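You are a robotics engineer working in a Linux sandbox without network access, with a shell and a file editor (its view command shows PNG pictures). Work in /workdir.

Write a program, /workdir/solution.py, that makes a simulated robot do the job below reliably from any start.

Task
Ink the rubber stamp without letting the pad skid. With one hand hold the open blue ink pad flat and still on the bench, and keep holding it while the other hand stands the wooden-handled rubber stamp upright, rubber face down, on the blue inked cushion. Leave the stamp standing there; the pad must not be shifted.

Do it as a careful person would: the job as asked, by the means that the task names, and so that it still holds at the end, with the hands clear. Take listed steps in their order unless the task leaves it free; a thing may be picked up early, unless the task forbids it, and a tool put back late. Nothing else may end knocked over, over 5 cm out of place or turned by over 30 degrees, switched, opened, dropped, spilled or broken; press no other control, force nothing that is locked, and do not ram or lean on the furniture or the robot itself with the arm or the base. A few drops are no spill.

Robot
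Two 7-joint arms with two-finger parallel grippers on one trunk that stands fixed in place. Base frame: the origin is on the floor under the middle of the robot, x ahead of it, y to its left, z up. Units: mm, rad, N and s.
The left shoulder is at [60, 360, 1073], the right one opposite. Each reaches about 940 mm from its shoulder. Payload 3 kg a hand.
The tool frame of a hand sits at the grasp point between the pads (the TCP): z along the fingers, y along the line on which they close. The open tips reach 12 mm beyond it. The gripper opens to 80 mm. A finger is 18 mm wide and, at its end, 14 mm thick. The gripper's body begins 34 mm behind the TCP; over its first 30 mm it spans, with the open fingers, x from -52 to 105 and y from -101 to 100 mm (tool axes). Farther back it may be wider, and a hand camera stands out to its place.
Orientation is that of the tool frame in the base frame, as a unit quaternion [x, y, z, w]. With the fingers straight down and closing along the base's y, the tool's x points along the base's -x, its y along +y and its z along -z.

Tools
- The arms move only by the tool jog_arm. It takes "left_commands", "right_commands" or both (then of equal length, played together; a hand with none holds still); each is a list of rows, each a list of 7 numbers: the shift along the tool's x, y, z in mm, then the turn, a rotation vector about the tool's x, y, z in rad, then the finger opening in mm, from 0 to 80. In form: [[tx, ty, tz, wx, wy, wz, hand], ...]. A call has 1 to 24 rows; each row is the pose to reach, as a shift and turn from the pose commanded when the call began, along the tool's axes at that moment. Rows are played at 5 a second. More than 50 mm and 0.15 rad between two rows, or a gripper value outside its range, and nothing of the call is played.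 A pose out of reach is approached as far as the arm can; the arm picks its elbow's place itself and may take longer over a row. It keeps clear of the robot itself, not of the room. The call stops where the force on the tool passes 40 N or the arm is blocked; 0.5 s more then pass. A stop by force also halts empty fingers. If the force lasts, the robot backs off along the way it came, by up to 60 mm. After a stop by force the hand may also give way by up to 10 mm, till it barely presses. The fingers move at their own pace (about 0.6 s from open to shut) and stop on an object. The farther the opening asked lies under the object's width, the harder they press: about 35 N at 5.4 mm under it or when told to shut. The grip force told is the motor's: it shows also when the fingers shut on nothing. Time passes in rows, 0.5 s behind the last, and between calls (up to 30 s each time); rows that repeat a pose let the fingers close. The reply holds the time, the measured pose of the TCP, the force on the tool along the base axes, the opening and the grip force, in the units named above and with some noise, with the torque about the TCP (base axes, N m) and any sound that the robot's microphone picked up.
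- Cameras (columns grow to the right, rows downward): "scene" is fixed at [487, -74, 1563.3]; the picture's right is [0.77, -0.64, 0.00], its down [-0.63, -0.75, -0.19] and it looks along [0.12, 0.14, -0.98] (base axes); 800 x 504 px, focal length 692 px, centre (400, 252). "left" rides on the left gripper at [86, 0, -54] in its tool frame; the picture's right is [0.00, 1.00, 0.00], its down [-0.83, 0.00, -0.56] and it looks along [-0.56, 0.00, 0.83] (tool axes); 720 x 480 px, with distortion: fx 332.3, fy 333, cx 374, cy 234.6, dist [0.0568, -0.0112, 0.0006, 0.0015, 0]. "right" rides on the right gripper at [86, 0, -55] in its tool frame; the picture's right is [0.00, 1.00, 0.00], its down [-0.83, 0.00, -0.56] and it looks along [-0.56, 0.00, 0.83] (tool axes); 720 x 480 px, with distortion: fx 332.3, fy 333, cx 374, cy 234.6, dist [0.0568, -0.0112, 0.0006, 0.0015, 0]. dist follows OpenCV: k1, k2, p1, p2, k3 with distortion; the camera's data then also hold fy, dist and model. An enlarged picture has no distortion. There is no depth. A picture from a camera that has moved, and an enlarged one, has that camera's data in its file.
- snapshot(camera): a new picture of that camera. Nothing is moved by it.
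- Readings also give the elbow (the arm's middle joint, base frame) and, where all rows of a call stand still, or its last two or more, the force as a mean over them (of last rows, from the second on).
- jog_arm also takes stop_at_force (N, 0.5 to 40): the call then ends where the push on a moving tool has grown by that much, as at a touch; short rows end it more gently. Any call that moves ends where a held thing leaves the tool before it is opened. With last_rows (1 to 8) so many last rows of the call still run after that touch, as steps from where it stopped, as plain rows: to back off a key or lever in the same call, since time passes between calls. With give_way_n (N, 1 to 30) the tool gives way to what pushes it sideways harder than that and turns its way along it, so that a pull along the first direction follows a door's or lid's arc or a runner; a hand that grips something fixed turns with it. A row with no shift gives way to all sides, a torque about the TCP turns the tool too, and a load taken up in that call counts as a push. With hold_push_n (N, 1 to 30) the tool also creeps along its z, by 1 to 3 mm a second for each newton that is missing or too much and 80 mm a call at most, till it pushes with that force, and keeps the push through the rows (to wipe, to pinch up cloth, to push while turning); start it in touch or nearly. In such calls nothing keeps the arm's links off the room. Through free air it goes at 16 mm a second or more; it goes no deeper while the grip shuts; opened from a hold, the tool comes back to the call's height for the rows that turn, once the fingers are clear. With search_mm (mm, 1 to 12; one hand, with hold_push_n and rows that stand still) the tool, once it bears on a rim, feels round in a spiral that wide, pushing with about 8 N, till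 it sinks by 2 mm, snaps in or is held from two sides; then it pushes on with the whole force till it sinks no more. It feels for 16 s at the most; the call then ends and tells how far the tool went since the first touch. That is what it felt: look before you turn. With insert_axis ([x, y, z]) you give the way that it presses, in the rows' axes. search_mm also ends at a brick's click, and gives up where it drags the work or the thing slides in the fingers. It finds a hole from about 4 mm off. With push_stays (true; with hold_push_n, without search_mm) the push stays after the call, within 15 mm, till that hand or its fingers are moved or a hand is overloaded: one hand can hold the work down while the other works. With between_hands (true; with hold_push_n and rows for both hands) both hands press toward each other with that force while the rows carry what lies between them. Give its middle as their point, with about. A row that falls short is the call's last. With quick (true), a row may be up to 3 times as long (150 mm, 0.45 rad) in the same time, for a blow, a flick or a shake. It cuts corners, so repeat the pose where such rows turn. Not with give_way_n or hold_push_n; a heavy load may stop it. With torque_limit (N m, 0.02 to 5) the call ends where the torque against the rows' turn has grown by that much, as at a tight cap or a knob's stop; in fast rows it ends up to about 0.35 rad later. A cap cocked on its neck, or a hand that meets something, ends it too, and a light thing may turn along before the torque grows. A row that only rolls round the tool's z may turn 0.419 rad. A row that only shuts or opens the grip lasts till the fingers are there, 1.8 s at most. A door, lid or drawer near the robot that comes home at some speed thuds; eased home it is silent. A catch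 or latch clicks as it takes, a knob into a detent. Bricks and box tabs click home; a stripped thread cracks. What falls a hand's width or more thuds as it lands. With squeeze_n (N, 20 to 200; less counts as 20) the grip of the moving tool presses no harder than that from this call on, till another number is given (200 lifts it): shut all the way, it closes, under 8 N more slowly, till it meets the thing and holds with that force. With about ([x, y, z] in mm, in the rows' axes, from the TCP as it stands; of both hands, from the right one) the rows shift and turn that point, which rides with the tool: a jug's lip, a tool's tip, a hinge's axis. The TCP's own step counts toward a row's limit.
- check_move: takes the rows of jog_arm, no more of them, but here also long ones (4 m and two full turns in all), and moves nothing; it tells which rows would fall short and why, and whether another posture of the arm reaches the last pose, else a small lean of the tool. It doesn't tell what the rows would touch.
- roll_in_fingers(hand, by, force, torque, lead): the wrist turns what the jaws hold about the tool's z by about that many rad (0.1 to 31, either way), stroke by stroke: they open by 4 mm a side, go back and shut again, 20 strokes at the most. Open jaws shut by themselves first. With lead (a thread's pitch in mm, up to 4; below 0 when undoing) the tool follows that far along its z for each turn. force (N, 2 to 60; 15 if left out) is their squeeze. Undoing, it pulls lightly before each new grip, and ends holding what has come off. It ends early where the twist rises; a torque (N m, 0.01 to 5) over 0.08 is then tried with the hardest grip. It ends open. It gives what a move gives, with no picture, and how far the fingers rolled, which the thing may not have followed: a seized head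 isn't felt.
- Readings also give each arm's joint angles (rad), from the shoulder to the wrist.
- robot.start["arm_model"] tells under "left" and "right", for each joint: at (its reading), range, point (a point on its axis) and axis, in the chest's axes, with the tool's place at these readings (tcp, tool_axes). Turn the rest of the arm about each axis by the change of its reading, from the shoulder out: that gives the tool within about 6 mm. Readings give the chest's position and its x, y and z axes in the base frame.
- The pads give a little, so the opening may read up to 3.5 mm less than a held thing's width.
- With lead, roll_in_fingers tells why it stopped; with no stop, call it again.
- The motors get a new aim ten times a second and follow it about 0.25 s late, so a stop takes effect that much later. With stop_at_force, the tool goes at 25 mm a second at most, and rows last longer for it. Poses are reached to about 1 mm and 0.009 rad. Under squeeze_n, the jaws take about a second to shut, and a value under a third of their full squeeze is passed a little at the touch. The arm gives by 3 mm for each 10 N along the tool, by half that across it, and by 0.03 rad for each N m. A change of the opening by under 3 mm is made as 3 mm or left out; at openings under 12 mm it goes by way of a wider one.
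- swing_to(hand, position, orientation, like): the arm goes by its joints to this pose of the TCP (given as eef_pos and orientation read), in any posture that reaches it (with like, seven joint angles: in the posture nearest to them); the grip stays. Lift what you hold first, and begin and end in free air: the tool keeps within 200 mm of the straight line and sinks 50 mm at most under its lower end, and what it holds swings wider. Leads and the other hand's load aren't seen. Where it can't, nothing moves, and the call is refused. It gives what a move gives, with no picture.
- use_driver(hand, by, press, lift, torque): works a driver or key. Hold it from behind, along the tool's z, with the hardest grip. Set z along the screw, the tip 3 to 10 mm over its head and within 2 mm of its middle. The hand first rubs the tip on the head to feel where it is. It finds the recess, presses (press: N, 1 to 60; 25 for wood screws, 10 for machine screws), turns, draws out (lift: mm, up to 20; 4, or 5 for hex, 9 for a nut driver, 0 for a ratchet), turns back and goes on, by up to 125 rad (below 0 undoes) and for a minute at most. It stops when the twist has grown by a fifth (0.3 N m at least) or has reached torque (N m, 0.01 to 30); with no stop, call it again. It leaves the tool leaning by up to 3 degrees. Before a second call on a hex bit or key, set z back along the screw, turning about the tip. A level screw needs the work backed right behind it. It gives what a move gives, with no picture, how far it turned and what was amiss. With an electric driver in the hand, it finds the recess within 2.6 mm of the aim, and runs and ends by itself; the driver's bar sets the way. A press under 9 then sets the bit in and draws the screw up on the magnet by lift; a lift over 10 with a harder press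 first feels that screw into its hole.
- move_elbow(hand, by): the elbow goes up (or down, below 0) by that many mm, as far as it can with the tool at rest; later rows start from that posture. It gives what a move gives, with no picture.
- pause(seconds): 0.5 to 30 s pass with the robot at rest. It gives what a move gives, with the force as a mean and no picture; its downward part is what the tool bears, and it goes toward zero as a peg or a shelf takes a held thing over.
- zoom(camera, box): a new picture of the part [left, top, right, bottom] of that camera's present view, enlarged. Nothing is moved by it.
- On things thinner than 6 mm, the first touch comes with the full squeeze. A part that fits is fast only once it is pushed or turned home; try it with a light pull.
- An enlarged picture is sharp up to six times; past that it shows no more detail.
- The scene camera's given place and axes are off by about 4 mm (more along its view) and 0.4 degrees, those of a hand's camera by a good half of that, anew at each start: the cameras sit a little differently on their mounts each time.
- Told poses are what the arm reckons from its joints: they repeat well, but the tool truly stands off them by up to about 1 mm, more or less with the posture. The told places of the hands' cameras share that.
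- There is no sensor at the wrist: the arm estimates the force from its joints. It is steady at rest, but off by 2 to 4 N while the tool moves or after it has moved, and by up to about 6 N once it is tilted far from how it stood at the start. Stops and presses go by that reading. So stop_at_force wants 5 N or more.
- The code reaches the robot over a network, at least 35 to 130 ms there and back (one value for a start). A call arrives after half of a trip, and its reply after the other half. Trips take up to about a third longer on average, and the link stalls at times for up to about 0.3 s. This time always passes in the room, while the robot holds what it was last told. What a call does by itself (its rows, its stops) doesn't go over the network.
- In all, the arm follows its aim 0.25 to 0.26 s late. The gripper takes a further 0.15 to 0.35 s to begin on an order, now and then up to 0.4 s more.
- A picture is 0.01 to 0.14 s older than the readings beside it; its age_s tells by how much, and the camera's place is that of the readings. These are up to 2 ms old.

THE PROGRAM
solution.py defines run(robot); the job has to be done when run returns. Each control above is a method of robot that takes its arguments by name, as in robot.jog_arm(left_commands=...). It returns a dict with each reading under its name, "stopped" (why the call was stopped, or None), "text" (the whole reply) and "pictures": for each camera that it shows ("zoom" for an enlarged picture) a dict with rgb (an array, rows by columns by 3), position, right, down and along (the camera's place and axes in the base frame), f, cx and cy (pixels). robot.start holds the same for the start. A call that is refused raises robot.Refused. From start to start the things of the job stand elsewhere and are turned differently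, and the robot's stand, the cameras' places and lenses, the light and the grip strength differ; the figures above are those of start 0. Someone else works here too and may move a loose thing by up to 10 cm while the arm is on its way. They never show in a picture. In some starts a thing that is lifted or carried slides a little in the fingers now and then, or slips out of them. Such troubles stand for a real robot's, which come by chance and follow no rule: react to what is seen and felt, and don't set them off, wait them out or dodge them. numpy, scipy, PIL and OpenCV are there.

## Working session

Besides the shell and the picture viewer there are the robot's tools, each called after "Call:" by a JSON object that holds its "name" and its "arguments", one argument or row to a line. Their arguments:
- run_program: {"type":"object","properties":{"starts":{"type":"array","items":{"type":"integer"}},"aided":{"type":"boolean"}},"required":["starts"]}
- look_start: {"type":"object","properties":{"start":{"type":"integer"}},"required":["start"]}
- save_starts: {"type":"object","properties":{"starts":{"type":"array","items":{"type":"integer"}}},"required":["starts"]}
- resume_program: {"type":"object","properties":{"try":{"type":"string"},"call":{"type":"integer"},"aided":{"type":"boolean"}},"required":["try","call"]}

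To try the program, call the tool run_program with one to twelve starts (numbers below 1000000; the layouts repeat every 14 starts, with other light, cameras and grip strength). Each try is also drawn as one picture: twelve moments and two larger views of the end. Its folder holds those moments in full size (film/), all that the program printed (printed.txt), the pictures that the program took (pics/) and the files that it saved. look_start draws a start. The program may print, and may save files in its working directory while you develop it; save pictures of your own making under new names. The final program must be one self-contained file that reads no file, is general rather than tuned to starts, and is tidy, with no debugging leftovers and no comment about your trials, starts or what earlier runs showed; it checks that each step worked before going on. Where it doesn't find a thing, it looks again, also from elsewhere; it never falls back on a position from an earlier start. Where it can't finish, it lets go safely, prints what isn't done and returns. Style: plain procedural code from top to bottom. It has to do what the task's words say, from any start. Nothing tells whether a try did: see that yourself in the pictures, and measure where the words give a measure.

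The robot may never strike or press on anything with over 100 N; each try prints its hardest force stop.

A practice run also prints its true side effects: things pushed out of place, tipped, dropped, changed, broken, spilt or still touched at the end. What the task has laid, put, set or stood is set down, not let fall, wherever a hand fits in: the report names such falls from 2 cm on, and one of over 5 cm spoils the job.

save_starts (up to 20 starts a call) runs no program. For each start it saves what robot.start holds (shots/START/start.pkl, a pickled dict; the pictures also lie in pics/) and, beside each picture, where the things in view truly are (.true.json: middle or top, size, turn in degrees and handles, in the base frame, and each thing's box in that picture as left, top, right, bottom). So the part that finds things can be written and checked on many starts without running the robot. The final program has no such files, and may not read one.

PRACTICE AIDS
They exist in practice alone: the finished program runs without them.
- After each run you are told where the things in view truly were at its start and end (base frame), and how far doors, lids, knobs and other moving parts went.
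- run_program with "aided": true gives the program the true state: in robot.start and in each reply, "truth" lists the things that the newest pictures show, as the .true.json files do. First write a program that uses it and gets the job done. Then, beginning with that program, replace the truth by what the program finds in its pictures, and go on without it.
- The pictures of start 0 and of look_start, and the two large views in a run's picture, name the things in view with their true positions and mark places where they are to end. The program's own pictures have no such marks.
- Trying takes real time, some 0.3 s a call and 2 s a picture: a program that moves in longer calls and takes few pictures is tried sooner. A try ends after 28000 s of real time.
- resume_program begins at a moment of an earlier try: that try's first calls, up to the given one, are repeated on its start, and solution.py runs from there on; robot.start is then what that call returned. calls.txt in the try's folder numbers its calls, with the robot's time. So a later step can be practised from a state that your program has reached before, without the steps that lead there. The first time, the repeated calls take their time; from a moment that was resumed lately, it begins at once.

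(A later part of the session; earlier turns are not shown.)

Call:
{"name": "run_program", "arguments": {
  "starts": [234,237,230,213,239,240,241,243,244,246,247,249],
  "aided": true
}}

```text
start 234: the program ran to its end; ended at 106 s after 57 calls; force stops 0; side effects: none; picture: runs/040_start234/film.png
truly, at the start (base frame, mm): ink pad middle [731.0, 178.0, 728.0], turned -93.0 degrees; rubber stamp middle [596.0, 242.0, 759.0], turned -70.0 degrees; ink pad top [695.0, 180.0, 734.0], turned -93.0 degrees; marker pen middle [750.0, -210.0, 729.0], turned 0.0 degrees; based vacuum jug middle [633.0, -448.0, 841.0], turned 78.0 degrees
truly, at the end (base frame, mm): ink pad middle [732.0, 178.0, 728.0], turned -93.0 degrees; rubber stamp middle [695.0, 170.0, 773.0], turned -92.0 degrees; ink pad top [696.0, 179.0, 734.0], turned -93.0 degrees; jug base middle [628.0, -472.0, 960.0], turned 78.0 degrees; based vacuum jug middle [633.0, -448.0, 841.0], turned 78.0 degrees; jug lid middle [629.0, -469.0, 729.0], turned to 0.0 degrees (shut 0.0, open 70.0); socket wrench middle [638.0, -638.0, 756.0], turned -136.0 degrees
truly, parts that move: jug lid turns from 0 (shut) to 70 (open) degrees: 0 at the start, 0 to 0 on the way, 0 at the end
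Setback: test drop
Done: the stamp stands on the cushion.

start 237: the program ran to its end; ended at 125 s after 61 calls; force stops 0; side effects: none; picture: runs/040_start237/film.png
truly, at the start (base frame, mm): ink pad middle [714.0, -38.0, 728.0], turned 34.0 degrees; rubber stamp middle [725.0, 104.0, 759.0], turned 11.0 degrees; ink pad top [735.0, -68.0, 734.0], turned 34.0 degrees; based vacuum jug middle [733.0, -498.0, 841.0], turned 78.0 degrees; marker pen middle [850.0, -260.0, 729.0], turned 0.0 degrees; jug lid middle [729.0, -519.0, 729.0], turned to 0.0 degrees (shut 0.0, open 70.0)
truly, at the end (base frame, mm): ink pad middle [713.0, -37.0, 728.0], turned 35.0 degrees; rubber stamp middle [731.0, -62.0, 773.0], turned 35.0 degrees; ink pad top [734.0, -66.0, 734.0], turned 35.0 degrees; jug base middle [728.0, -522.0, 960.0], turned 78.0 degrees; based vacuum jug middle [733.0, -498.0, 841.0], turned 78.0 degrees; jug lid middle [729.0, -519.0, 729.0], turned to 0.0 degrees (shut 0.0, open 70.0)
truly, parts that move: jug lid turns from 0 (shut) to 70 (open) degrees: 0 at the start, 0 to 0 on the way, 0 at the end
Setback: test drop
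Done: the stamp stands on the cushion.

start 230: the program ran to its end; ended at 605 s after 232 calls; force stops 0; side effects: none; picture: runs/040_start230/film.png
truly, at the start (base frame, mm): ink pad middle [680.0, -55.0, 728.0], turned 85.0 degrees; rubber stamp middle [832.0, 172.0, 759.0], turned 108.0 degrees; ink pad top [716.0, -58.0, 734.0], turned 85.0 degrees; marker pen middle [800.0, -210.0, 729.0], turned 0.0 degrees; based vacuum jug middle [683.0, -448.0, 841.0], turned 78.0 degrees; jug lid middle [679.0, -469.0, 729.0], turned to 0.0 degrees (shut 0.0, open 70.0)
truly, at the end (base frame, mm): ink pad middle [708.0, -114.0, 728.0], turned 81.0 degrees; rubber stamp middle [746.0, -108.0, 773.0], turned -96.0 degrees; ink pad top [743.0, -119.0, 734.0], turned 81.0 degrees; jug base middle [678.0, -472.0, 960.0], turned 78.0 degrees; based vacuum jug middle [683.0, -448.0, 841.0], turned 78.0 degrees; jug lid middle [679.0, -469.0, 729.0], turned to 0.0 degrees (shut 0.0, open 70.0); socket wrench middle [688.0, -638.0, 756.0], turned -136.0 degrees
truly, parts that move: jug lid turns from 0 (shut) to 70 (open) degrees: 0 at the start, 0 to 0 on the way, 0 at the end
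Setback: test drop
Setback: the pad isn't where it was
Setback: the stamp isn't between the fingers
Setback: the stamp isn't between the fingers
Setback: the stamp isn't between the fingers
Setback: the stamp isn't between the fingers
Setback: the stamp isn't between the fingers
Setback: the stamp isn't between the fingers
Done: the stamp stands on the cushion.

start 213: the program ran to its end; ended at 361 s after 146 calls; force stops 0; side effects: none; picture: runs/040_start213/film.png
truly, at the start (base frame, mm): ink pad middle [709.0, -118.0, 728.0], turned -64.0 degrees; rubber stamp middle [678.0, 46.0, 759.0], turned -131.0 degrees; ink pad top [676.0, -134.0, 734.0], turned -64.0 degrees; jug base middle [678.0, -572.0, 960.0], turned 78.0 degrees; based vacuum jug middle [683.0, -548.0, 841.0], turned 78.0 degrees; marker pen middle [800.0, -310.0, 729.0], turned 0.0 degrees
truly, at the end (base frame, mm): ink pad middle [709.0, -118.0, 728.0], turned -64.0 degrees; rubber stamp middle [680.0, -137.0, 773.0], turned -79.0 degrees; ink pad top [677.0, -134.0, 734.0], turned -64.0 degrees; jug base middle [678.0, -572.0, 960.0], turned 78.0 degrees; based vacuum jug middle [683.0, -548.0, 841.0], turned 78.0 degrees; jug lid middle [679.0, -569.0, 729.0], turned to 0.0 degrees (shut 0.0, open 70.0)
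truly, parts that move: jug lid turns from 0 (shut) to 70 (open) degrees: 0 at the start, 0 to 0 on the way, 0 at the end
Setback: test drop
Setback: the right hand didn't get where it should (it fell short)
Setback: the right hand didn't get where it should (it fell short)
Setback: the stamp isn't where it was
Done: the stamp stands on the cushion.

start 239: the program ran to its end; ended at 106 s after 52 calls; force stops 0; side effects: none; picture: runs/040_start239/film.png
truly, at the start (base frame, mm): ink pad middle [715.0, 26.0, 728.0], turned 88.0 degrees; rubber stamp middle [726.0, 158.0, 759.0], turned 64.0 degrees; ink pad top [751.0, 25.0, 734.0], turned 88.0 degrees; based vacuum jug middle [733.0, -498.0, 841.0], turned 78.0 degrees; marker pen middle [850.0, -260.0, 729.0], turned 0.0 degrees
truly, at the end (base frame, mm): ink pad middle [715.0, 26.0, 728.0], turned 88.0 degrees; rubber stamp middle [750.0, 26.0, 773.0], turned -94.0 degrees; ink pad top [751.0, 25.0, 734.0], turned 88.0 degrees; jug base middle [728.0, -522.0, 960.0], turned 78.0 degrees; based vacuum jug middle [733.0, -498.0, 841.0], turned 78.0 degrees; jug lid middle [729.0, -519.0, 729.0], turned to 0.0 degrees (shut 0.0, open 70.0)
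truly, parts that move: jug lid turns from 0 (shut) to 70 (open) degrees: 0 at the start, 0 to 0 on the way, 0 at the end
Setback: the stamp isn't where it was
Done: the stamp stands on the cushion.

start 240: the program ran to its end; ended at 98 s after 52 calls; force stops 0; side effects: none; picture: runs/040_start240/film.png
truly, at the start (base frame, mm): ink pad middle [790.0, -49.0, 728.0], turned -89.0 degrees; rubber stamp middle [706.0, 73.0, 759.0], turned -74.0 degrees; ink pad top [754.0, -50.0, 734.0], turned -89.0 degrees; marker pen middle [800.0, -310.0, 729.0], turned 0.0 degrees; based vacuum jug middle [683.0, -548.0, 841.0], turned 78.0 degrees; jug lid middle [679.0, -569.0, 729.0], turned to 0.0 degrees (shut 0.0, open 70.0); baseless vacuum jug middle [992.0, 542.0, 841.0], turned 30.0 degrees
truly, at the end (base frame, mm): ink pad middle [790.0, -49.0, 728.0], turned -89.0 degrees; rubber stamp middle [755.0, -42.0, 773.0], turned -88.0 degrees; ink pad top [754.0, -49.0, 734.0], turned -89.0 degrees; jug base middle [678.0, -572.0, 960.0], turned 78.0 degrees; based vacuum jug middle [683.0, -548.0, 841.0], turned 78.0 degrees; jug lid middle [679.0, -569.0, 729.0], turned to 0.0 degrees (shut 0.0, open 70.0)
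truly, parts that move: jug lid turns from 0 (shut) to 70 (open) degrees: 0 at the start, 0 to 0 on the way, 0 at the end
Setback: test drop
Done: the stamp stands on the cushion.

start 241: the program ran to its end; ended at 405 s after 259 calls; force stops 0; side effects: rubber stamp was let fall 3 cm into its place; picture: runs/040_start241/film.png
truly, at the start (base frame, mm): ink pad middle [709.0, -118.0, 728.0], turned -64.0 degrees; rubber stamp middle [678.0, 46.0, 759.0], turned -130.0 degrees; ink pad top [676.0, -134.0, 734.0], turned -64.0 degrees; jug base middle [678.0, -572.0, 960.0], turned 78.0 degrees; based vacuum jug middle [683.0, -548.0, 841.0], turned 78.0 degrees; jug lid middle [679.0, -569.0, 729.0], turned to 0.0 degrees (shut 0.0, open 70.0); marker pen middle [800.0, -310.0, 729.0], turned 0.0 degrees
truly, at the end (base frame, mm): ink pad middle [708.0, -118.0, 728.0], turned -64.0 degrees; rubber stamp middle [751.0, -103.0, 763.0], turned -48.0 degrees; ink pad top [676.0, -134.0, 734.0], turned -64.0 degrees; jug base middle [678.0, -572.0, 960.0], turned 78.0 degrees; based vacuum jug middle [683.0, -548.0, 841.0], turned 78.0 degrees; jug lid middle [679.0, -569.0, 729.0], turned to 0.0 degrees (shut 0.0, open 70.0)
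truly, parts that move: jug lid turns from 0 (shut) to 70 (open) degrees: 0 at the start, 0 to 0 on the way, 0 at the end
Setback: test drop
Setback: the pad or the stamp isn't to be seen
Setback: the pad or the stamp isn't to be seen
Setback: the pad or the stamp isn't to be seen
Setback: the pad or the stamp isn't to be seen
Setback: the pad or the stamp isn't to be seen
Setback: the pad or the stamp isn't to be seen
Setback: the pad or the stamp isn't to be seen
Setback: the pad or the stamp isn't to be seen
Setback: the pad or the stamp isn't to be seen
Setback: the pad or the stamp isn't to be seen
Setback: the pad or the stamp isn't to be seen
Setback: the pad or the stamp isn't to be seen
Setback: the pad or the stamp isn't to be seen
Setback: the pad or the stamp isn't to be seen
Not done: the stamp has not been stood on the cushion of the held pad.

start 243: the program ran to its end; ended at 184 s after 93 calls; force stops 0; side effects: none; picture: runs/040_start243/film.png
truly, at the start (base frame, mm): ink pad middle [770.0, -71.0, 728.0], turned 113.0 degrees; rubber stamp middle [760.0, 218.0, 759.0], turned 158.0 degrees; ink pad top [803.0, -57.0, 734.0], turned 113.0 degrees; marker pen middle [800.0, -310.0, 729.0], turned 0.0 degrees
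truly, at the end (base frame, mm): ink pad middle [771.0, -71.0, 728.0], turned 114.0 degrees; rubber stamp middle [799.0, -50.0, 773.0], turned 112.0 degrees; ink pad top [804.0, -56.0, 734.0], turned 114.0 degrees; jug base middle [678.0, -572.0, 960.0], turned 78.0 degrees; based vacuum jug middle [683.0, -548.0, 841.0], turned 78.0 degrees; jug lid middle [679.0, -569.0, 729.0], turned to 0.0 degrees (shut 0.0, open 70.0)
truly, parts that move: jug lid turns from 0 (shut) to 70 (open) degrees: 0 at the start, 0 to 0 on the way, 0 at the end
Setback: test drop
Done: the stamp stands on the cushion.

start 244: the program ran to its end; ended at 95 s after 53 calls; force stops 0; side effects: none; picture: runs/040_start244/film.png
truly, at the start (base frame, mm): ink pad middle [680.0, -55.0, 728.0], turned 85.0 degrees; rubber stamp middle [832.0, 172.0, 759.0], turned 108.0 degrees; ink pad top [716.0, -58.0, 734.0], turned 85.0 degrees; marker pen middle [800.0, -210.0, 729.0], turned 0.0 degrees; based vacuum jug middle [683.0, -448.0, 841.0], turned 78.0 degrees; jug lid middle [679.0, -469.0, 729.0], turned to 0.0 degrees (shut 0.0, open 70.0)
truly, at the end (base frame, mm): ink pad middle [680.0, -55.0, 728.0], turned 85.0 degrees; rubber stamp middle [718.0, -52.0, 773.0], turned 86.0 degrees; ink pad top [716.0, -58.0, 734.0], turned 85.0 degrees; jug base middle [678.0, -472.0, 960.0], turned 78.0 degrees; based vacuum jug middle [683.0, -448.0, 841.0], turned 78.0 degrees; jug lid middle [679.0, -469.0, 729.0], turned to 0.0 degrees (shut 0.0, open 70.0); socket wrench middle [688.0, -638.0, 756.0], turned -136.0 degrees
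truly, parts that move: jug lid turns from 0 (shut) to 70 (open) degrees: 0 at the start, 0 to 0 on the way, 0 at the end
Setback: test drop
Done: the stamp stands on the cushion.

start 246: the program ran to its end; ended at 105 s after 51 calls; force stops 0; side effects: none; picture: runs/040_start246/film.png
truly, at the start (base frame, mm): ink pad middle [837.0, -14.0, 728.0], turned 21.0 degrees; rubber stamp middle [748.0, 164.0, 759.0], turned 130.0 degrees; ink pad top [850.0, -48.0, 734.0], turned 21.0 degrees; marker pen middle [850.0, -260.0, 729.0], turned 0.0 degrees; based vacuum jug middle [733.0, -498.0, 841.0], turned 78.0 degrees
truly, at the end (base frame, mm): ink pad middle [848.0, -26.0, 728.0], turned 25.0 degrees; rubber stamp middle [854.0, -61.0, 773.0], turned -155.0 degrees; ink pad top [863.0, -58.0, 734.0], turned 25.0 degrees; jug base middle [728.0, -522.0, 960.0], turned 78.0 degrees; based vacuum jug middle [733.0, -498.0, 841.0], turned 78.0 degrees; jug lid middle [729.0, -519.0, 729.0], turned to 0.0 degrees (shut 0.0, open 70.0)
truly, parts that move: jug lid turns from 0 (shut) to 70 (open) degrees: 0 at the start, 0 to 0 on the way, 0 at the end
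Setback: the stamp isn't between the fingers
Done: the stamp stands on the cushion.

start 247: the program ran to its end; ended at 220 s after 99 calls; force stops 0; side effects: none; picture: runs/040_start247/film.png
truly, at the start (base frame, mm): ink pad middle [729.0, -18.0, 728.0], turned 107.0 degrees; rubber stamp middle [681.0, 209.0, 759.0], turned 120.0 degrees; ink pad top [764.0, -7.0, 734.0], turned 107.0 degrees; marker pen middle [800.0, -260.0, 729.0], turned 0.0 degrees; based vacuum jug middle [683.0, -498.0, 841.0], turned 78.0 degrees; jug lid middle [679.0, -519.0, 729.0], turned to 0.0 degrees (shut 0.0, open 70.0)
truly, at the end (base frame, mm): ink pad middle [730.0, -18.0, 728.0], turned 107.0 degrees; rubber stamp middle [765.0, -7.0, 773.0], turned 108.0 degrees; ink pad top [765.0, -7.0, 734.0], turned 107.0 degrees; jug base middle [678.0, -522.0, 960.0], turned 78.0 degrees; based vacuum jug middle [683.0, -498.0, 841.0], turned 78.0 degrees; jug lid middle [679.0, -519.0, 729.0], turned to 0.0 degrees (shut 0.0, open 70.0)
truly, parts that move: jug lid turns from 0 (shut) to 70 (open) degrees: 0 at the start, 0 to 0 on the way, 0 at the end
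Setback: test drop
Setback: the stamp isn't where it was
Done: the stamp stands on the cushion.

start 249: the program ran to its end; ended at 95 s after 51 calls; force stops 0; side effects: none; picture: runs/040_start249/film.png
truly, at the start (base frame, mm): ink pad middle [646.0, -117.0, 728.0], turned 104.0 degrees; rubber stamp middle [739.0, 348.0, 759.0], turned -138.0 degrees; ink pad top [681.0, -109.0, 734.0], turned 104.0 degrees; based vacuum jug middle [633.0, -498.0, 841.0], turned 78.0 degrees; marker pen middle [750.0, -260.0, 729.0], turned 0.0 degrees
truly, at the end (base frame, mm): ink pad middle [647.0, -117.0, 728.0], turned 104.0 degrees; rubber stamp middle [683.0, -109.0, 773.0], turned 104.0 degrees; ink pad top [682.0, -109.0, 734.0], turned 104.0 degrees; jug base middle [628.0, -522.0, 960.0], turned 78.0 degrees; based vacuum jug middle [633.0, -498.0, 841.0], turned 78.0 degrees; jug lid middle [629.0, -519.0, 729.0], turned to 0.0 degrees (shut 0.0, open 70.0); socket wrench middle [638.0, -688.0, 756.0], turned -136.0 degrees
truly, parts that move: jug lid turns from 0 (shut) to 70 (open) degrees: 0 at the start, 0 to 0 on the way, 0 at the end
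Setback: test drop
Done: the stamp stands on the cushion.
```

```bash
cd /workdir; cut -c1-200 runs/040_start246/log.txt | sed -n 3,60p; echo; cut -c1-200 runs/040_start241/log.txt | sed -n 10,26p;  ls runs/040_start241/pics | head -24 | grep png
```

```text
[1] check: every row is in reach
STATE pad [850. -38. 719.] 21 stamp [749. 163. 719.] tilt 0 carrier None
PLAN right cost 120 pick [11. 38.  0.] set [66. 38.  0.] hold [-69.  24.   0.] [ 0. 91. 18.] goal [-10.   0.  14.] aside [-104.  -60.    0.] bench 719.5
[2] 13.7 l n7 [430.1 450.6 1050.4] F[-1.3 -1.2 -1.9] w80.1 g0.0 q[-0.1 -0.5 -0.2 2.6 -0.1 1.0 -0.2]    
[3] 17.3 r n15 [720.7 157.4 833.5] F[-0.6 -1.7 -0.7] w80.1 g0.1 q[0.8 1.1 -0.2 1.2 -0.6 0.3 1.0]    
    fit03 right wood [750.2 163.1 719.2] yaw 130 tilt 0.0 c 0.86 moved [ 0.8 -0.  -0.3] err [ 2.2 -0.9 -0.8] yaw 0 true tilt 0
[5] 20.7 r n7 [749.1 162.2 778.2] F[-0.3 -1.8 -0.4] w80.1 g0.0 q[0.7 1.3 -0.2 0.9 -0.5 0.4 1.0] {'stop_at_force': 9}   
    fit04 right wood [750.3 162.9 718.2] yaw 132 tilt 0.0 c 0.87 moved [ 0.1 -0.3 -1. ] err [ 2.3 -1.1 -1.8] yaw 2 true tilt 0
[7] 21.6 r n1 [748.5 162.7 778.2] F[0.3 -1.7 -0.2] w80.1 g0.0 q[0.7 1.3 -0.1 0.9 -0.5 0.4 1.0] {'stop_at_force': 9}   
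[8] 23.9 r n3 [748.8 162.6 778.5] F[0.3 -1.8 -0.2] w30.3 g20.0 q[0.7 1.3 -0.1 0.9 -0.5 0.4 1.0]    
[9] 25.4 r n4 [748.7 162.4 811.4] F[-0.1 -1.4 -0.4] w20.2 g0.2 q[0.7 1.2 -0.1 1.0 -0.5 0.4 0.9]  stopped in row 4 (right hand): the held thing left the tool; the commanded   
[10] 29.8 r n19 [738.5 -67.9 812.9] F[0.7 0.2 7.6] w0.0 g15.7 q[-0.0 1.0 0.6 1.5 -0.9 0.7 -0.2]    
Setback: the stamp isn't between the fingers
[11] 31.5 r n6 [736.9 -68.9 932.8] F[1.0 -1.0 -1.9] w0.0 g16.1 q[-0.1 0.8 0.7 1.6 -0.7 0.9 -0.3]    
[12] 34.9 r n14 [430.3 -449.8 1050.6] F[0.5 -0.1 0.2] w80.1 g0.0 q[-0.7 -0.6 0.5 2.6 0.3 1.0 -0.5]    
[13] 36.5 r n0 [429.8 -449.7 1050.2] F[0.5 -0.5 -0.1] w80.1 g0.0 q[-0.2 -0.5 0.0 2.6 0.0 1.0 -0.2] {'hand': 'right'}   
    fit05 scene blue [861.5 -49.5 722.3] yaw 24 tilt 0.0 c 0.93 moved [-0.3 -0.6  4.1] sight 0.98 err [-0.5  8.5  2.3] yaw 0.3
    fit06 left blue [861.2 -62.4 718.2] yaw 25 tilt 0.0 c 0.93 moved [0. 0. 0.] sight 0.45 err [-0.8 -4.4 -1.8] yaw 0.6
    fit07 right blue [862.3 -59.7 720.6] yaw 25 tilt 0.0 c 0.88 moved [-4.  -2.5  2.4] sight 0.14 err [ 0.3 -1.7  0.6] yaw 1.3
[17] check: every row is in reach
STATE pad [861. -49. 718.] 24 stamp [728. -67. 718.] tilt 0 carrier None
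PLAN right cost 91 pick [ 65.  30. -20.] set [ 99.  30. -20.] hold [-51.  24.  -0.] [-34.  91.  18.] goal [-10.   0.  14.] aside [-104.  -60.    0.] bench 718.2
[18] 54.2 r n20 [703.8 -81.0 832.2] F[-0.4 -2.2 0.0] w80.1 g0.1 q[0.2 0.7 0.1 1.9 -0.5 -0.2 -0.2]    
    fit08 right wood [732.7 -65.  719.2] yaw -10 tilt 0.0 c 0.96 moved [4.6 2.1 1. ] err [ 2.7  1.  -0.8] yaw 0 true tilt 0
[20] 57.5 r n7 [730.7 -65.5 779.8] F[-0.2 -1.7 0.1] w80.1 g0.1 q[0.3 0.9 0.1 1.8 -0.5 -0.1 -0.2] {'stop_at_force': 9}   
    fit09 right wood [731.7 -67.  719.9] yaw -9 tilt 0.0 c 0.84 moved [-1.  -2.   0.7] err [ 1.7 -1.  -0.1] yaw 1 true tilt 0
[22] 58.4 r n1 [730.6 -67.0 779.7] F[0.7 -1.7 0.1] w80.1 g0.1 q[0.3 0.9 0.1 1.8 -0.5 -0.2 -0.2] {'stop_at_force': 9}   
[23] 60.2 r n3 [730.7 -67.5 779.9] F[0.3 -2.6 0.5] w29.9 g19.9 q[0.3 0.9 0.1 1.8 -0.5 -0.2 -0.2]    
[24] 61.5 r n4 [730.1 -67.8 812.2] F[0.2 -0.7 -1.2] w29.9 g20.1 q[0.2 0.8 0.1 1.8 -0.5 -0.1 -0.3]    
[25] 63.1 r n5 [748.3 -114.6 813.8] F[-0.1 -0.5 -0.5] w29.9 g20.6 q[-0.5 1.2 0.9 1.7 -0.7 0.3 -1.1]    
[26] 67.2 l n17 [792.6 18.3 862.6] F[-1.6 -0.3 -1.6] w80.1 g0.1 q[0.3 0.9 0.2 1.3 0.1 0.5 -0.6]    
    fit10 left blue [860.6 -58.1 719.6] yaw 24 tilt 0.0 c 0.96 moved [-0.9 -8.6 -0.2] sight 0.59 err [-1.4 -0.1 -0.4] yaw 0.2
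[28] 68.9 l n3 [791.8 11.4 783.3] F[-2.0 -0.4 -1.6] w80.1 g0.0 q[0.3 1.1 0.2 1.2 0.1 0.4 -0.6]    
    fit11 left blue [864.  -64.1 718.4] yaw 24 tilt 0.0 c 0.91 moved [ 3.4 -6.  -1.5] sight 0.31 err [ 2.  -6.1 -1.6] yaw 0.1
[30] 71.2 l n3 [792.0 11.0 783.1] F[-1.6 -1.4 -0.8] w0.0 g15.8 q[0.3 1.1 0.2 1.2 0.1 0.4 -0.6]    
    fit12 right blue [864.1 -57.2 719.4] yaw 24 tilt 0.0 c 0.96 moved [ 0.1  6.9 -0.4] sight 0.39 err [ 2.1  0.8 -0.6] yaw 0.3
[33] 72.7 l n3 [795.8 4.5 760.4] F[-0.8 -0.3 -1.0] w0.0 g14.9 q[0.3 1.2 0.2 1.2 0.1 0.4 -0.6]    
[34] 75.5 l n14 [796.7 4.9 738.9] F[-1.5 -1.9 -3.1] w0.0 g15.3 q[0.3 1.2 0.2 1.1 0.1 0.4 -0.6] {'stop_at_force': 5} stopped in row 11 (left hand): the force on the tool changed by as much as   
[35] 77.7 l n8 [797.3 4.3 738.7] F[-2.7 -2.0 8.2] w0.0 g15.6 q[0.3 1.2 0.2 1.1 0.1 0.4 -0.6] {'hold_push_n': 8, 'push_stays': True}   
    fit13 right wood [ 748.9 -113.3  753.6] yaw 24 tilt 2.2 c 0.96 moved [ 0.5  0.8 -0.2] err [ 2.3 -0.7 -0.4] yaw 1 true tilt 0
    fit14 right blue [866.8 -56.6 718.7] yaw 24 tilt 0.0 c 0.96 moved [ 2.7  0.6 -1.2] sight 0.38 err [ 2.8  2.4 -1.3] yaw 0.5
[38] 80.8 r n9 [856.5 -62.6 813.4] F[-0.6 -2.6 -0.7] w29.8 g20.2 q[-0.2 1.4 0.9 1.0 -0.6 0.6 -1.3]   | other F[-2.0, -2.1, 8.3] press 8 
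    fit15 right wood [859.7 -62.  752.6] yaw 24 tilt 1.9 c 0.85 moved [ 2.3 -1.  -0.6] err [ 1.8 -0.9 -0.4] yaw -1 true tilt 2
    fit16 right blue [866.5 -58.  719.6] yaw 25 tilt 0.0 c 0.96 moved [-0.3 -1.4 -0.3] sight 0.47 err [ 2.5  1.  -0.4] yaw 0.7
[41] 82.3 r n2 [854.5 -62.8 813.8] F[0.1 -2.6 -0.6] w29.8 g20.1 q[-0.2 1.4 0.9 1.0 -0.6 0.6 -1.3]   | other F[-2.1, -1.6, 8.2] press 8 
[42] 84.9 r n14 [853.8 -62.5 795.2] F[0.2 -2.6 0.7] w29.8 g19.7 q[-0.2 1.5 0.9 0.9 -0.6 0.6 -1.3] {'stop_at_force': 5} stopped in row 10 (right hand): the force on the tool changed by as much as | oth
[43] 86.5 r n3 [854.7 -62.0 795.6] F[0.3 -2.6 0.0] w55.8 g0.1 q[-0.2 1.5 0.9 0.9 -0.6 0.6 -1.3]   | other F[-1.5, -2.1, 7.9] press 8 
[44] 89.5 r n12 [736.0 -136.9 897.2] F[1.4 -0.7 -0.3] w55.8 g0.0 q[-0.6 1.0 1.0 1.8 -0.6 0.4 -1.2]   | other F[-1.4, -1.5, 7.6] press 8 
[45] 94.5 r n22 [431.0 -450.6 1051.3] F[0.3 0.0 0.4] w79.7 g0.0 q[-2.5 0.7 2.3 2.6 -0.6 1.2 0.2]   | other F[-0.5, -0.6, 7.3] press 8 
[46] 99.2 r n0 [430.0 -449.9 1050.5] F[0.3 0.1 0.4] w79.7 g0.0 q[-0.2 -0.5 0.0 2.6 0.0 1.0 -0.2] {'hand': 'right'}  | other F[-0.4, -1.4, 8.1] press 8 
[47] 100.9 l n6 [797.0 5.0 856.1] F[-0.6 -1.0 -2.1] w0.0 g15.2 q[0.3 1.0 0.2 1.3 0.1 0.5 -0.6]    
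[48] 105.0 l n17 [430.0 449.4 1050.1] F[0.6 -0.1 -2.2] w79.7 g0.1 q[-0.1 -0.5 -0.1 2.6 -0.1 1.0 -0.2]    
    fit17 scene blue [862.3 -49.9 722.3] yaw 25 tilt 0.0 c 0.84 moved [-4.2  8.1  2.4] sight 0.71 err [-0.7  8.1  2.3] yaw -0.5
    fit18 scene wood [853.8 -52.  736.3] yaw 25 tilt 0.0 c 0.92 moved [0.6 2.1 0. ] err [-0.2  9.   2.3] yaw -0 true tilt 0
Done: the stamp stands on the cushion.

    fit04 right wood [675.8  44.  721.4] yaw 50 tilt 0.0 c 0.79 moved [-4.9 -1.8  4.1] err [-2.2 -2.   1.4] yaw -0 true tilt 0
[7] 20.9 r n1 [674.1 44.3 782.2] F[0.3 -0.3 -2.0] w80.2 g0.0 q[0.6 0.9 -0.1 1.7 -0.6 0.1 0.9] {'stop_at_force': 9}   
[8] 22.9 r n3 [674.1 44.1 782.0] F[0.3 -0.2 -2.1] w30.0 g28.5 q[0.6 0.9 -0.1 1.7 -0.6 0.1 0.9]    
[9] 24.4 r n4 [674.2 43.5 814.8] F[-0.3 2.0 -2.1] w30.0 g27.6 q[0.6 0.8 -0.1 1.7 -0.6 0.1 0.8]    
[10] 29.4 r n22 [718.7 -146.3 812.9] F[-0.7 2.3 -2.7] w30.0 g27.9 q[-0.3 1.0 0.5 1.9 -0.8 -0.6 -0.6]    
[11] 31.2 r n3 [718.8 -146.3 812.9] F[-0.7 2.2 -2.3] w79.8 g0.1 q[-0.3 1.0 0.5 1.9 -0.8 -0.6 -0.6]    
Setback: test drop
[12] 33.1 r n6 [718.7 -146.1 936.9] F[1.4 3.2 -1.3] w79.8 g0.2 q[-0.5 0.8 0.7 2.0 -0.8 -0.4 -0.6]    
[13] 38.9 r n24 [451.5 -426.1 1041.6] F[-0.3 2.0 -1.3] w79.8 g0.0 q[-2.4 0.7 2.3 2.6 -0.7 1.1 0.2]    
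[14] 39.9 r n2 [431.0 -450.2 1050.4] F[0.2 2.6 -0.4] w79.8 g0.3 q[-2.4 0.8 2.3 2.6 -0.6 1.2 0.3]    
[15] 44.8 r n0 [429.8 -449.9 1050.0] F[2.3 1.6 -0.4] w79.8 g0.1 q[-0.2 -0.5 0.0 2.6 0.0 1.0 -0.2] {'hand': 'right'}   
    fit05 scene blue [ 679.8 -132.5  720.6] yaw 116 tilt 0.0 c 0.94 moved [ 0.  -0.1 -0.8] sight 0.99 err [3.8 1.5 0.6] yaw -0.1
    fit06 right blue [ 670.7 -143.4  719.7] yaw 116 tilt 0.0 c 0.93 moved [ 1.6  1.3 -1.7] sight 0.64 err [-5.3 -9.4 -0.3] yaw 0.1
[19] 47.7 l n7 [520.1 219.8 1050.2] F[0.3 0.6 -0.6] w80.2 g0.0 q[0.1 -0.2 0.2 2.3 0.0 1.0 0.3]    
[20] 49.7 r n7 [519.3 -219.0 1050.2] F[1.0 0.9 0.1] w79.8 g0.1 q[-0.1 -0.2 0.3 2.3 0.1 1.0 0.2]    
    fit07 scene blue [ 679.8 -132.5  720.6] yaw 116 tilt 0.0 c 0.94 moved [ 0.  -0.1 -0.8] sight 0.99 err [3.8 1.5 0.6] yaw -0.1
    fit08 right blue [ 670.7 -143.4  719.7] yaw 116 tilt 0.0 c 0.93 moved [ 1.6  1.3 -1.7] sight 0.64 err [-5.3 -9.4 -0.3] yaw 0.1
000_left.png
000_right.png
000_scene.png
006_right.png
008_right.png
022_scene.png
023_left.png
024_right.png
027_left.png
028_right.png
032_left.png
033_right.png
```

```bash
cd /workdir; cut -c1-200 runs/040_start230/log.txt | grep -v "blue" | sed -n 12,110p
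```

```text
[10] 25.7 l n10 [799.4 145.2 810.8] F[0.8 -0.1 0.5] w30.1 g34.6 q[0.4 0.9 -0.2 1.6 -0.4 0.2 -0.9]    
[11] 27.3 l n3 [799.4 145.2 810.8] F[0.9 -0.3 1.5] w80.0 g0.1 q[0.4 0.9 -0.2 1.6 -0.4 0.2 -0.9]    
Setback: test drop
[12] 29.8 l n6 [798.8 145.0 935.2] F[0.2 0.5 1.0] w80.0 g0.1 q[0.4 0.6 -0.1 1.7 -0.4 0.3 -1.0]    
[13] 35.1 l n19 [430.3 450.1 1049.6] F[1.0 -0.6 1.6] w80.0 g0.1 q[0.2 -0.5 -0.4 2.6 -0.3 1.0 -0.0]    
[14] 36.6 l n0 [430.6 449.7 1050.4] F[0.4 -0.3 0.1] w80.0 g0.0 q[-0.2 -0.5 -0.0 2.6 -0.0 1.0 -0.2] {'hand': 'left'}   
[18] check: every row is in reach
STATE pad [709. -60. 718.] 85 stamp [828. 161. 718.] tilt 0 carrier None
PLAN left cost 95 pick [-92.  20.   0.] set [-125.   20.    0.] hold [-5. 24.  0.] [-33.  91.  18.] goal [ 0.  0. 14.] aside [  0. 120.   0.] bench 718.2
[19] 49.2 l n19 [829.2 178.1 838.0] F[0.3 -1.7 1.5] w80.0 g0.2 q[0.0 1.1 0.3 1.0 0.1 1.0 -1.5]    
    fit09 left wood [834.8 160.5 719.4] yaw 117 tilt 0.0 c 0.96 moved [ 6.4 -0.1  1.3] err [-2.2 -0.5 -0.6] yaw -1 true tilt 0
[21] 52.5 l n7 [834.5 161.6 780.0] F[0.7 -1.1 0.9] w80.0 g0.1 q[0.1 1.3 0.3 0.8 0.1 1.0 -1.5] {'stop_at_force': 9}   
    fit10 left wood [834.6 159.6 718.9] yaw 116 tilt 0.0 c 0.93 moved [-0.2 -0.9 -0.5] err [-2.4 -1.4 -1.1] yaw -2 true tilt 0
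[23] 53.5 l n1 [834.1 160.6 778.9] F[0.0 -0.8 0.2] w80.0 g0.1 q[0.1 1.3 0.3 0.8 0.1 1.0 -1.6] {'stop_at_force': 9}   
[24] 55.3 l n3 [834.5 160.6 780.1] F[0.6 -0.8 1.4] w30.2 g34.2 q[0.1 1.3 0.3 0.8 0.1 1.0 -1.6]    
[25] 56.7 l n4 [834.2 160.6 811.9] F[-0.6 -1.5 0.5] w31.5 g0.4 q[0.0 1.2 0.3 0.9 0.1 1.0 -1.5]    
[26] 58.7 l n7 [708.9 61.0 812.3] F[0.9 -1.3 -0.5] w29.6 g34.3 q[0.1 0.9 0.4 1.4 0.0 1.0 -1.9]    
[27] 61.9 r n13 [615.3 -86.4 862.0] F[-0.7 -0.8 -1.6] w80.0 g0.0 q[0.5 0.4 -0.0 2.1 -0.8 0.3 1.2]    
[29] 63.4 r n3 [622.8 -81.4 781.5] F[-2.3 0.1 -1.4] w80.0 g0.0 q[0.6 0.7 -0.2 2.0 -0.9 0.1 1.4]    
[33] 66.0 r n6 [622.4 -81.5 906.6] F[-0.9 -0.9 -1.4] w80.0 g0.1 q[0.4 0.4 0.0 2.1 -0.7 0.3 1.1]    
[34] 69.1 r n13 [428.6 -448.7 1048.9] F[-0.1 1.6 -0.8] w80.0 g0.0 q[-0.0 -0.5 -0.2 2.6 -0.1 1.0 -0.1]    
Setback: the pad isn't where it was
[38] check: every row is in reach
STATE pad [ 736. -121.  719.] 82 stamp [709.  60. 751.] tilt 0 carrier left
PLAN restand left cost 66 pick [-124.   20.   -0.] set [30. 20.  0.] at [750.  30. 719.]
[39] 82.3 l n24 [744.1 31.7 812.9] F[1.0 1.2 0.6] w29.4 g34.4 q[0.9 1.0 -0.5 1.5 0.4 0.5 0.6]    
[40] 83.5 l n3 [749.8 30.3 812.0] F[1.8 0.7 -0.6] w29.4 g33.8 q[1.0 1.1 -0.6 1.4 0.4 0.7 0.9]    
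[41] 84.2 l n1 [749.7 28.9 813.4] F[2.1 1.0 -0.3] w29.4 g34.1 q[1.0 1.1 -0.6 1.4 0.4 0.7 0.9]    
    fit17 left wood [748.5  23.  743.5] yaw -114 tilt 6.7 c 0.88 moved [-2.  -6.3 -8.7] err [-0.2 -1.1  1.2] yaw 7 true tilt 5
[43] 86.0 l n4 [746.2 28.8 822.3] F[0.6 1.5 0.7] w0.0 g25.9 q[1.0 1.1 -0.7 1.4 0.3 0.6 0.9]  stopped in row 4 (left hand): the held thing left the tool; the commanded p  
Setback: the stamp isn't between the fingers
[44] 87.8 l n6 [746.1 29.2 947.6] F[1.6 1.6 -0.3] w0.0 g25.7 q[1.1 0.9 -0.8 1.5 0.2 0.8 0.8]    
[45] 91.4 l n15 [430.4 449.0 1049.8] F[1.5 -0.5 0.5] w80.0 g0.1 q[0.8 -0.8 -0.9 2.6 -0.7 1.2 0.3]    
[46] 93.8 l n0 [430.0 449.7 1049.4] F[0.7 -0.7 0.2] w80.0 g0.0 q[-0.2 -0.5 0.0 2.6 0.0 1.0 -0.2] {'hand': 'left'}   
[50] 98.5 l n7 [521.4 220.1 1049.9] F[0.0 -0.1 0.7] w80.0 g0.0 q[-0.0 -0.2 0.3 2.3 0.1 1.0 0.2]    
[51] 100.4 r n7 [520.4 -219.6 1050.4] F[-1.3 -1.4 -0.1] w80.0 g0.0 q[0.2 -0.2 0.1 2.3 0.0 1.0 0.3]    
[54] check: left hand would fall short: row 6, 7, 8, 9, 10, 11 (row 6: joint 7 at its end (1 is at the shoulder); short by 12.0 mm and 0.419 rad; another posture of the arm reaches the last pose)
[55] check: left hand would fall short: row 6, 7, 8, 9, 10, 11 (row 6: joint 7 at its end (1 is at the shoulder); short by 12.0 mm and 0.419 rad; another posture of the arm reaches the last pose)
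[56] check: left hand would fall short: row 6, 7, 8, 9, 10, 11 (row 6: joint 7 at its end (1 is at the shoulder); short by 8.0 mm and 0.262 rad; another posture of the arm reaches the last pose)
[57] check: left hand would fall short: row 6, 7, 8, 9, 10, 11, 12 (row 6: joint 7 at its end (1 is at the shoulder); short by 8.0 mm and 0.262 rad; another posture of the arm reaches the last pose)
[58] check: every row is in reach
STATE pad [ 736. -121.  719.] 82 stamp [762.  22. 735.] tilt 90 carrier None
PLAN restand right cost 173 pick [148. -24.  -4.] set [118. -24.  -4.] at [720.  90. 735.]
[59] 120.1 l n7 [428.7 449.9 1051.1] F[0.6 -0.2 1.0] w80.0 g0.1 q[-0.2 -0.5 -0.0 2.6 -0.0 1.0 -0.2]    
[60] 125.5 r n24 [784.6 -30.8 872.2] F[-0.9 -1.5 -0.3] w80.0 g0.0 q[0.3 1.0 0.2 1.2 -0.7 0.9 -1.6]    
[61] 127.1 r n4 [790.5 -6.2 793.1] F[1.4 0.5 -1.4] w80.0 g0.0 q[0.4 1.1 0.2 1.1 -0.7 0.8 -1.7]    
    fit26 right wood [760.9  21.6 737.1] yaw 51 tilt 90.0 c 0.97 moved [-0.7 -0.4  2.2] err [ 1.3 -1.8  1.1] yaw 0 true tilt 89
[63] 130.7 r n6 [806.2 -14.7 738.4] F[0.8 0.7 -0.4] w80.0 g0.1 q[0.4 1.3 0.2 0.9 -0.7 0.8 -1.7] {'stop_at_force': 9} stopped in row 6 (right hand): the force on the tool changed by as much as   
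    fit27 right wood [761.6  22.5 737.6] yaw 51 tilt 90.0 c 0.94 moved [0.8 0.8 0.5] err [ 1.8 -1.2  1.6] yaw -0 true tilt 89
[65] 131.8 r n1 [806.6 -15.0 738.4] F[0.1 0.0 1.7] w80.0 g0.0 q[0.4 1.3 0.2 0.9 -0.7 0.8 -1.7] {'stop_at_force': 9}   
[66] 134.1 r n3 [807.0 -14.4 737.4] F[0.8 -1.6 2.4] w29.6 g33.8 q[0.4 1.3 0.2 0.8 -0.7 0.8 -1.7]    
[67] 135.7 r n5 [806.9 -14.6 782.5] F[1.4 -1.6 -1.7] w29.6 g34.3 q[0.4 1.2 0.2 1.0 -0.7 0.8 -1.7]    
[68] 137.5 r n6 [741.0 35.3 782.3] F[1.2 0.2 -1.7] w29.6 g33.9 q[0.5 1.2 0.1 0.9 -0.6 1.1 -1.2]    
[69] 138.2 r n1 [741.5 35.5 780.9] F[1.3 0.2 -2.8] w29.6 g33.7 q[0.5 1.2 0.1 0.9 -0.6 1.1 -1.2]    
    fit28 right wood [721.4  87.7 768.9] yaw 21 tilt 76.9 c 0.90 moved [  1.6  -2.1 -11.9] err [ 0.9 -2.8 -1.3] yaw -0 true tilt 89
[71] 140.0 r n3 [740.7 37.0 780.9] F[0.4 -1.1 -1.8] w29.6 g33.8 q[0.4 1.2 0.2 1.0 -0.5 0.9 -1.3]    
    fit29 right wood [720.   90.5 782. ] yaw 21 tilt 90.0 c 0.91 moved [0.4 0.3 0. ] err [ 1.2 -1.8 -2. ] yaw 0 true tilt 102
[73] 142.3 r n14 [742.8 37.1 763.4] F[-1.2 -0.6 3.6] w0.0 g26.6 q[0.4 1.2 0.2 1.0 -0.5 0.9 -1.3] {'stop_at_force': 5} stopped in row 6 (right hand): the held thing left the tool; the commanded   
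Setback: the stamp isn't between the fingers
[74] 144.1 r n6 [743.1 36.3 885.5] F[0.2 -0.6 -1.7] w0.0 g26.4 q[0.4 1.0 0.3 1.1 -0.5 1.1 -1.3]    
[75] 148.7 r n20 [429.0 -449.9 1049.4] F[0.9 1.4 -1.7] w79.7 g0.0 q[-0.2 -0.5 -0.1 2.6 -0.0 1.0 -0.2]    
[79] 154.6 l n7 [519.5 220.0 1049.7] F[1.6 1.3 0.1] w80.0 g0.1 q[-0.0 -0.2 0.3 2.3 0.1 1.0 0.2]    
[80] 156.6 r n7 [520.8 -219.5 1049.6] F[0.5 0.2 -1.1] w79.7 g0.1 q[0.0 -0.2 0.3 2.3 0.1 1.0 0.3]    
[83] check: every row is in reach
STATE pad [ 736. -121.  719.] 81 stamp [733.  99. 735.] tilt 90 carrier None
PLAN restand right cost 84 pick [101.  22.   0.] set [135. -68.   0.] at [690.  30. 719.]
[84] 188.9 l n7 [430.5 450.1 1050.7] F[0.4 0.0 -0.3] w80.0 g0.0 q[-0.2 -0.5 -0.0 2.6 -0.0 1.0 -0.2]    
[85] 193.5 r n20 [747.0 24.9 796.9] F[-0.6 0.3 0.3] w79.7 g0.3 q[0.1 1.2 0.5 1.1 -0.1 0.9 -1.3]    
    fit38 right wood [742.3  97.7 735.7] yaw 9 tilt 90.0 c 0.94 moved [ 9.4 -1.7  0.7] err [-0.5 -1.9 -0.3] yaw 0 true tilt 89
[87] 196.9 r n7 [750.6 39.6 736.0] F[-1.1 0.8 -0.9] w79.7 g0.1 q[0.2 1.4 0.5 0.9 -0.1 0.9 -1.3] {'stop_at_force': 9}   
    fit39 right wood [742.8  99.4 734.8] yaw 9 tilt 90.0 c 0.88 moved [ 0.5  1.8 -0.9] err [-0.1 -0.1 -1.2] yaw 0 true tilt 89
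[89] 197.9 r n1 [752.5 42.1 735.8] F[-1.6 -0.3 -1.2] w79.7 g0.1 q[0.2 1.4 0.5 0.9 -0.1 0.9 -1.3] {'stop_at_force': 9}   
[90] 200.1 r n3 [752.7 42.1 736.0] F[-1.9 -0.5 -0.3] w30.1 g34.3 q[0.2 1.4 0.5 0.8 -0.1 0.9 -1.3]    
[91] 201.7 r n5 [752.5 41.9 781.1] F[-1.2 0.3 -0.3] w30.1 g33.5 q[0.2 1.3 0.5 1.0 -0.1 0.9 -1.3]    
[92] 203.9 r n7 [689.1 31.2 781.6] F[-0.5 1.1 -0.2] w30.1 g34.3 q[0.1 1.2 0.6 1.1 -0.2 1.1 -1.8]    
[93] 206.0 r n16 [689.6 31.5 794.4] F[-0.2 1.1 -2.0] w0.0 g26.6 q[0.4 1.0 0.2 1.3 -0.6 0.9 -1.3]  stopped in row 7 (right hand): the held thing left the tool; the commanded   
Setback: the stamp isn't between the fingers
[94] 207.8 r n6 [689.6 30.8 919.0] F[-1.2 0.1 -1.4] w0.0 g27.0 q[0.4 0.8 0.3 1.4 -0.6 1.1 -1.4]    
[95] 213.0 r n22 [429.2 -449.5 1049.6] F[-0.9 0.0 -2.5] w79.7 g0.1 q[-0.2 -0.5 -0.0 2.6 -0.0 1.0 -0.2]    
[99] 218.5 l n7 [519.5 220.2 1050.6] F[0.4 0.1 0.1] w80.0 g0.0 q[-0.0 -0.2 0.3 2.3 0.1 1.0 0.3]    
[100] 221.2 r n7 [521.2 -221.2 1051.1] F[-0.9 -0.6 -0.9] w79.7 g0.0 q[0.0 -0.2 0.3 2.3 0.1 1.0 0.2]    
[103] check: every row is in reach
STATE pad [ 736. -121.  719.] 82 stamp [646.  53. 735.] tilt 90 carrier None
PLAN restand left cost 76 pick [-59.  22.   0.] set [ 75. -68.   0.] at [720.  90. 719.]
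[104] 254.2 r n7 [429.3 -448.6 1049.7] F[1.2 -0.4 -0.6] w79.7 g0.0 q[-0.2 -0.5 -0.1 2.6 -0.0 1.0 -0.2]    
[105] 257.8 l n14 [606.7 115.9 795.4] F[0.6 -0.8 0.6] w80.0 g0.0 q[-0.1 0.6 0.5 2.2 0.0 0.1 -0.8]    
    fit48 left wood [653.   54.8 736.7] yaw -148 tilt 90.0 c 0.93 moved [7.1 2.3 1.7] err [-1.8 -1.2  0.7] yaw 0 true tilt 89
[107] 261.1 l n7 [621.2 103.7 737.9] F[1.5 -1.0 1.5] w80.0 g0.1 q[0.0 0.8 0.4 2.1 0.0 0.0 -0.8] {'stop_at_force': 9}   
    fit49 left wood [654.   53.  734.9] yaw -149 tilt 90.0 c 0.90 moved [ 1.  -1.9 -1.8] err [-0.2 -2.7 -1.1] yaw -1 true tilt 89
[109] 262.3 l n1 [623.3 102.7 736.0] F[1.2 -1.0 2.0] w80.0 g0.0 q[0.0 0.8 0.4 2.1 -0.0 0.0 -0.8] {'stop_at_force': 9}   
[110] 264.5 l n3 [624.0 102.8 736.2] F[0.9 -1.5 1.3] w30.1 g34.1 q[0.0 0.8 0.4 2.1 -0.0 0.0 -0.8]    
[111] 266.1 l n5 [623.9 102.9 782.0] F[0.0 -1.1 -0.3] w30.1 g34.1 q[-0.0 0.7 0.4 2.1 0.0 0.1 -0.8]    
[112] 270.2 l n24 [695.5 94.7 782.5] F[1.3 1.6 1.9] w0.0 g26.1 q[1.1 1.0 -0.7 1.7 0.5 0.5 1.0]  stopped in row 18 (left hand): the held thing left the tool; the commanded   
Setback: the stamp isn't between the fingers
[113] 271.9 l n6 [694.9 94.5 907.2] F[0.0 0.2 0.7] w0.0 g26.5 q[1.2 0.8 -0.9 1.8 0.4 0.7 1.0]    
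[114] 275.3 l n13 [430.1 449.3 1049.9] F[1.7 0.2 0.0] w80.0 g0.1 q[0.9 -0.9 -1.0 2.6 -0.7 1.3 0.4]    
[115] 277.8 l n0 [430.7 449.4 1050.0] F[0.2 -0.5 0.1] w80.0 g0.0 q[-0.2 -0.5 0.0 2.6 0.0 1.0 -0.2] {'hand': 'left'}   
[119] 282.7 l n7 [520.7 220.4 1049.5] F[1.2 0.4 1.9] w80.0 g0.0 q[-0.0 -0.2 0.3 2.3 0.1 1.0 0.2]    
[120] 285.4 r n7 [519.7 -220.9 1049.7] F[-0.8 0.5 -1.3] w79.7 g0.0 q[0.0 -0.2 0.3 2.3 0.1 1.0 0.3]    
```

Call:
{"name": "save_starts", "arguments": {
  "starts": [241]
}}

```text
shots/241: start.pkl, pics/000_scene.true.json, pics/000_right.true.json, pics/000_left.true.json
```

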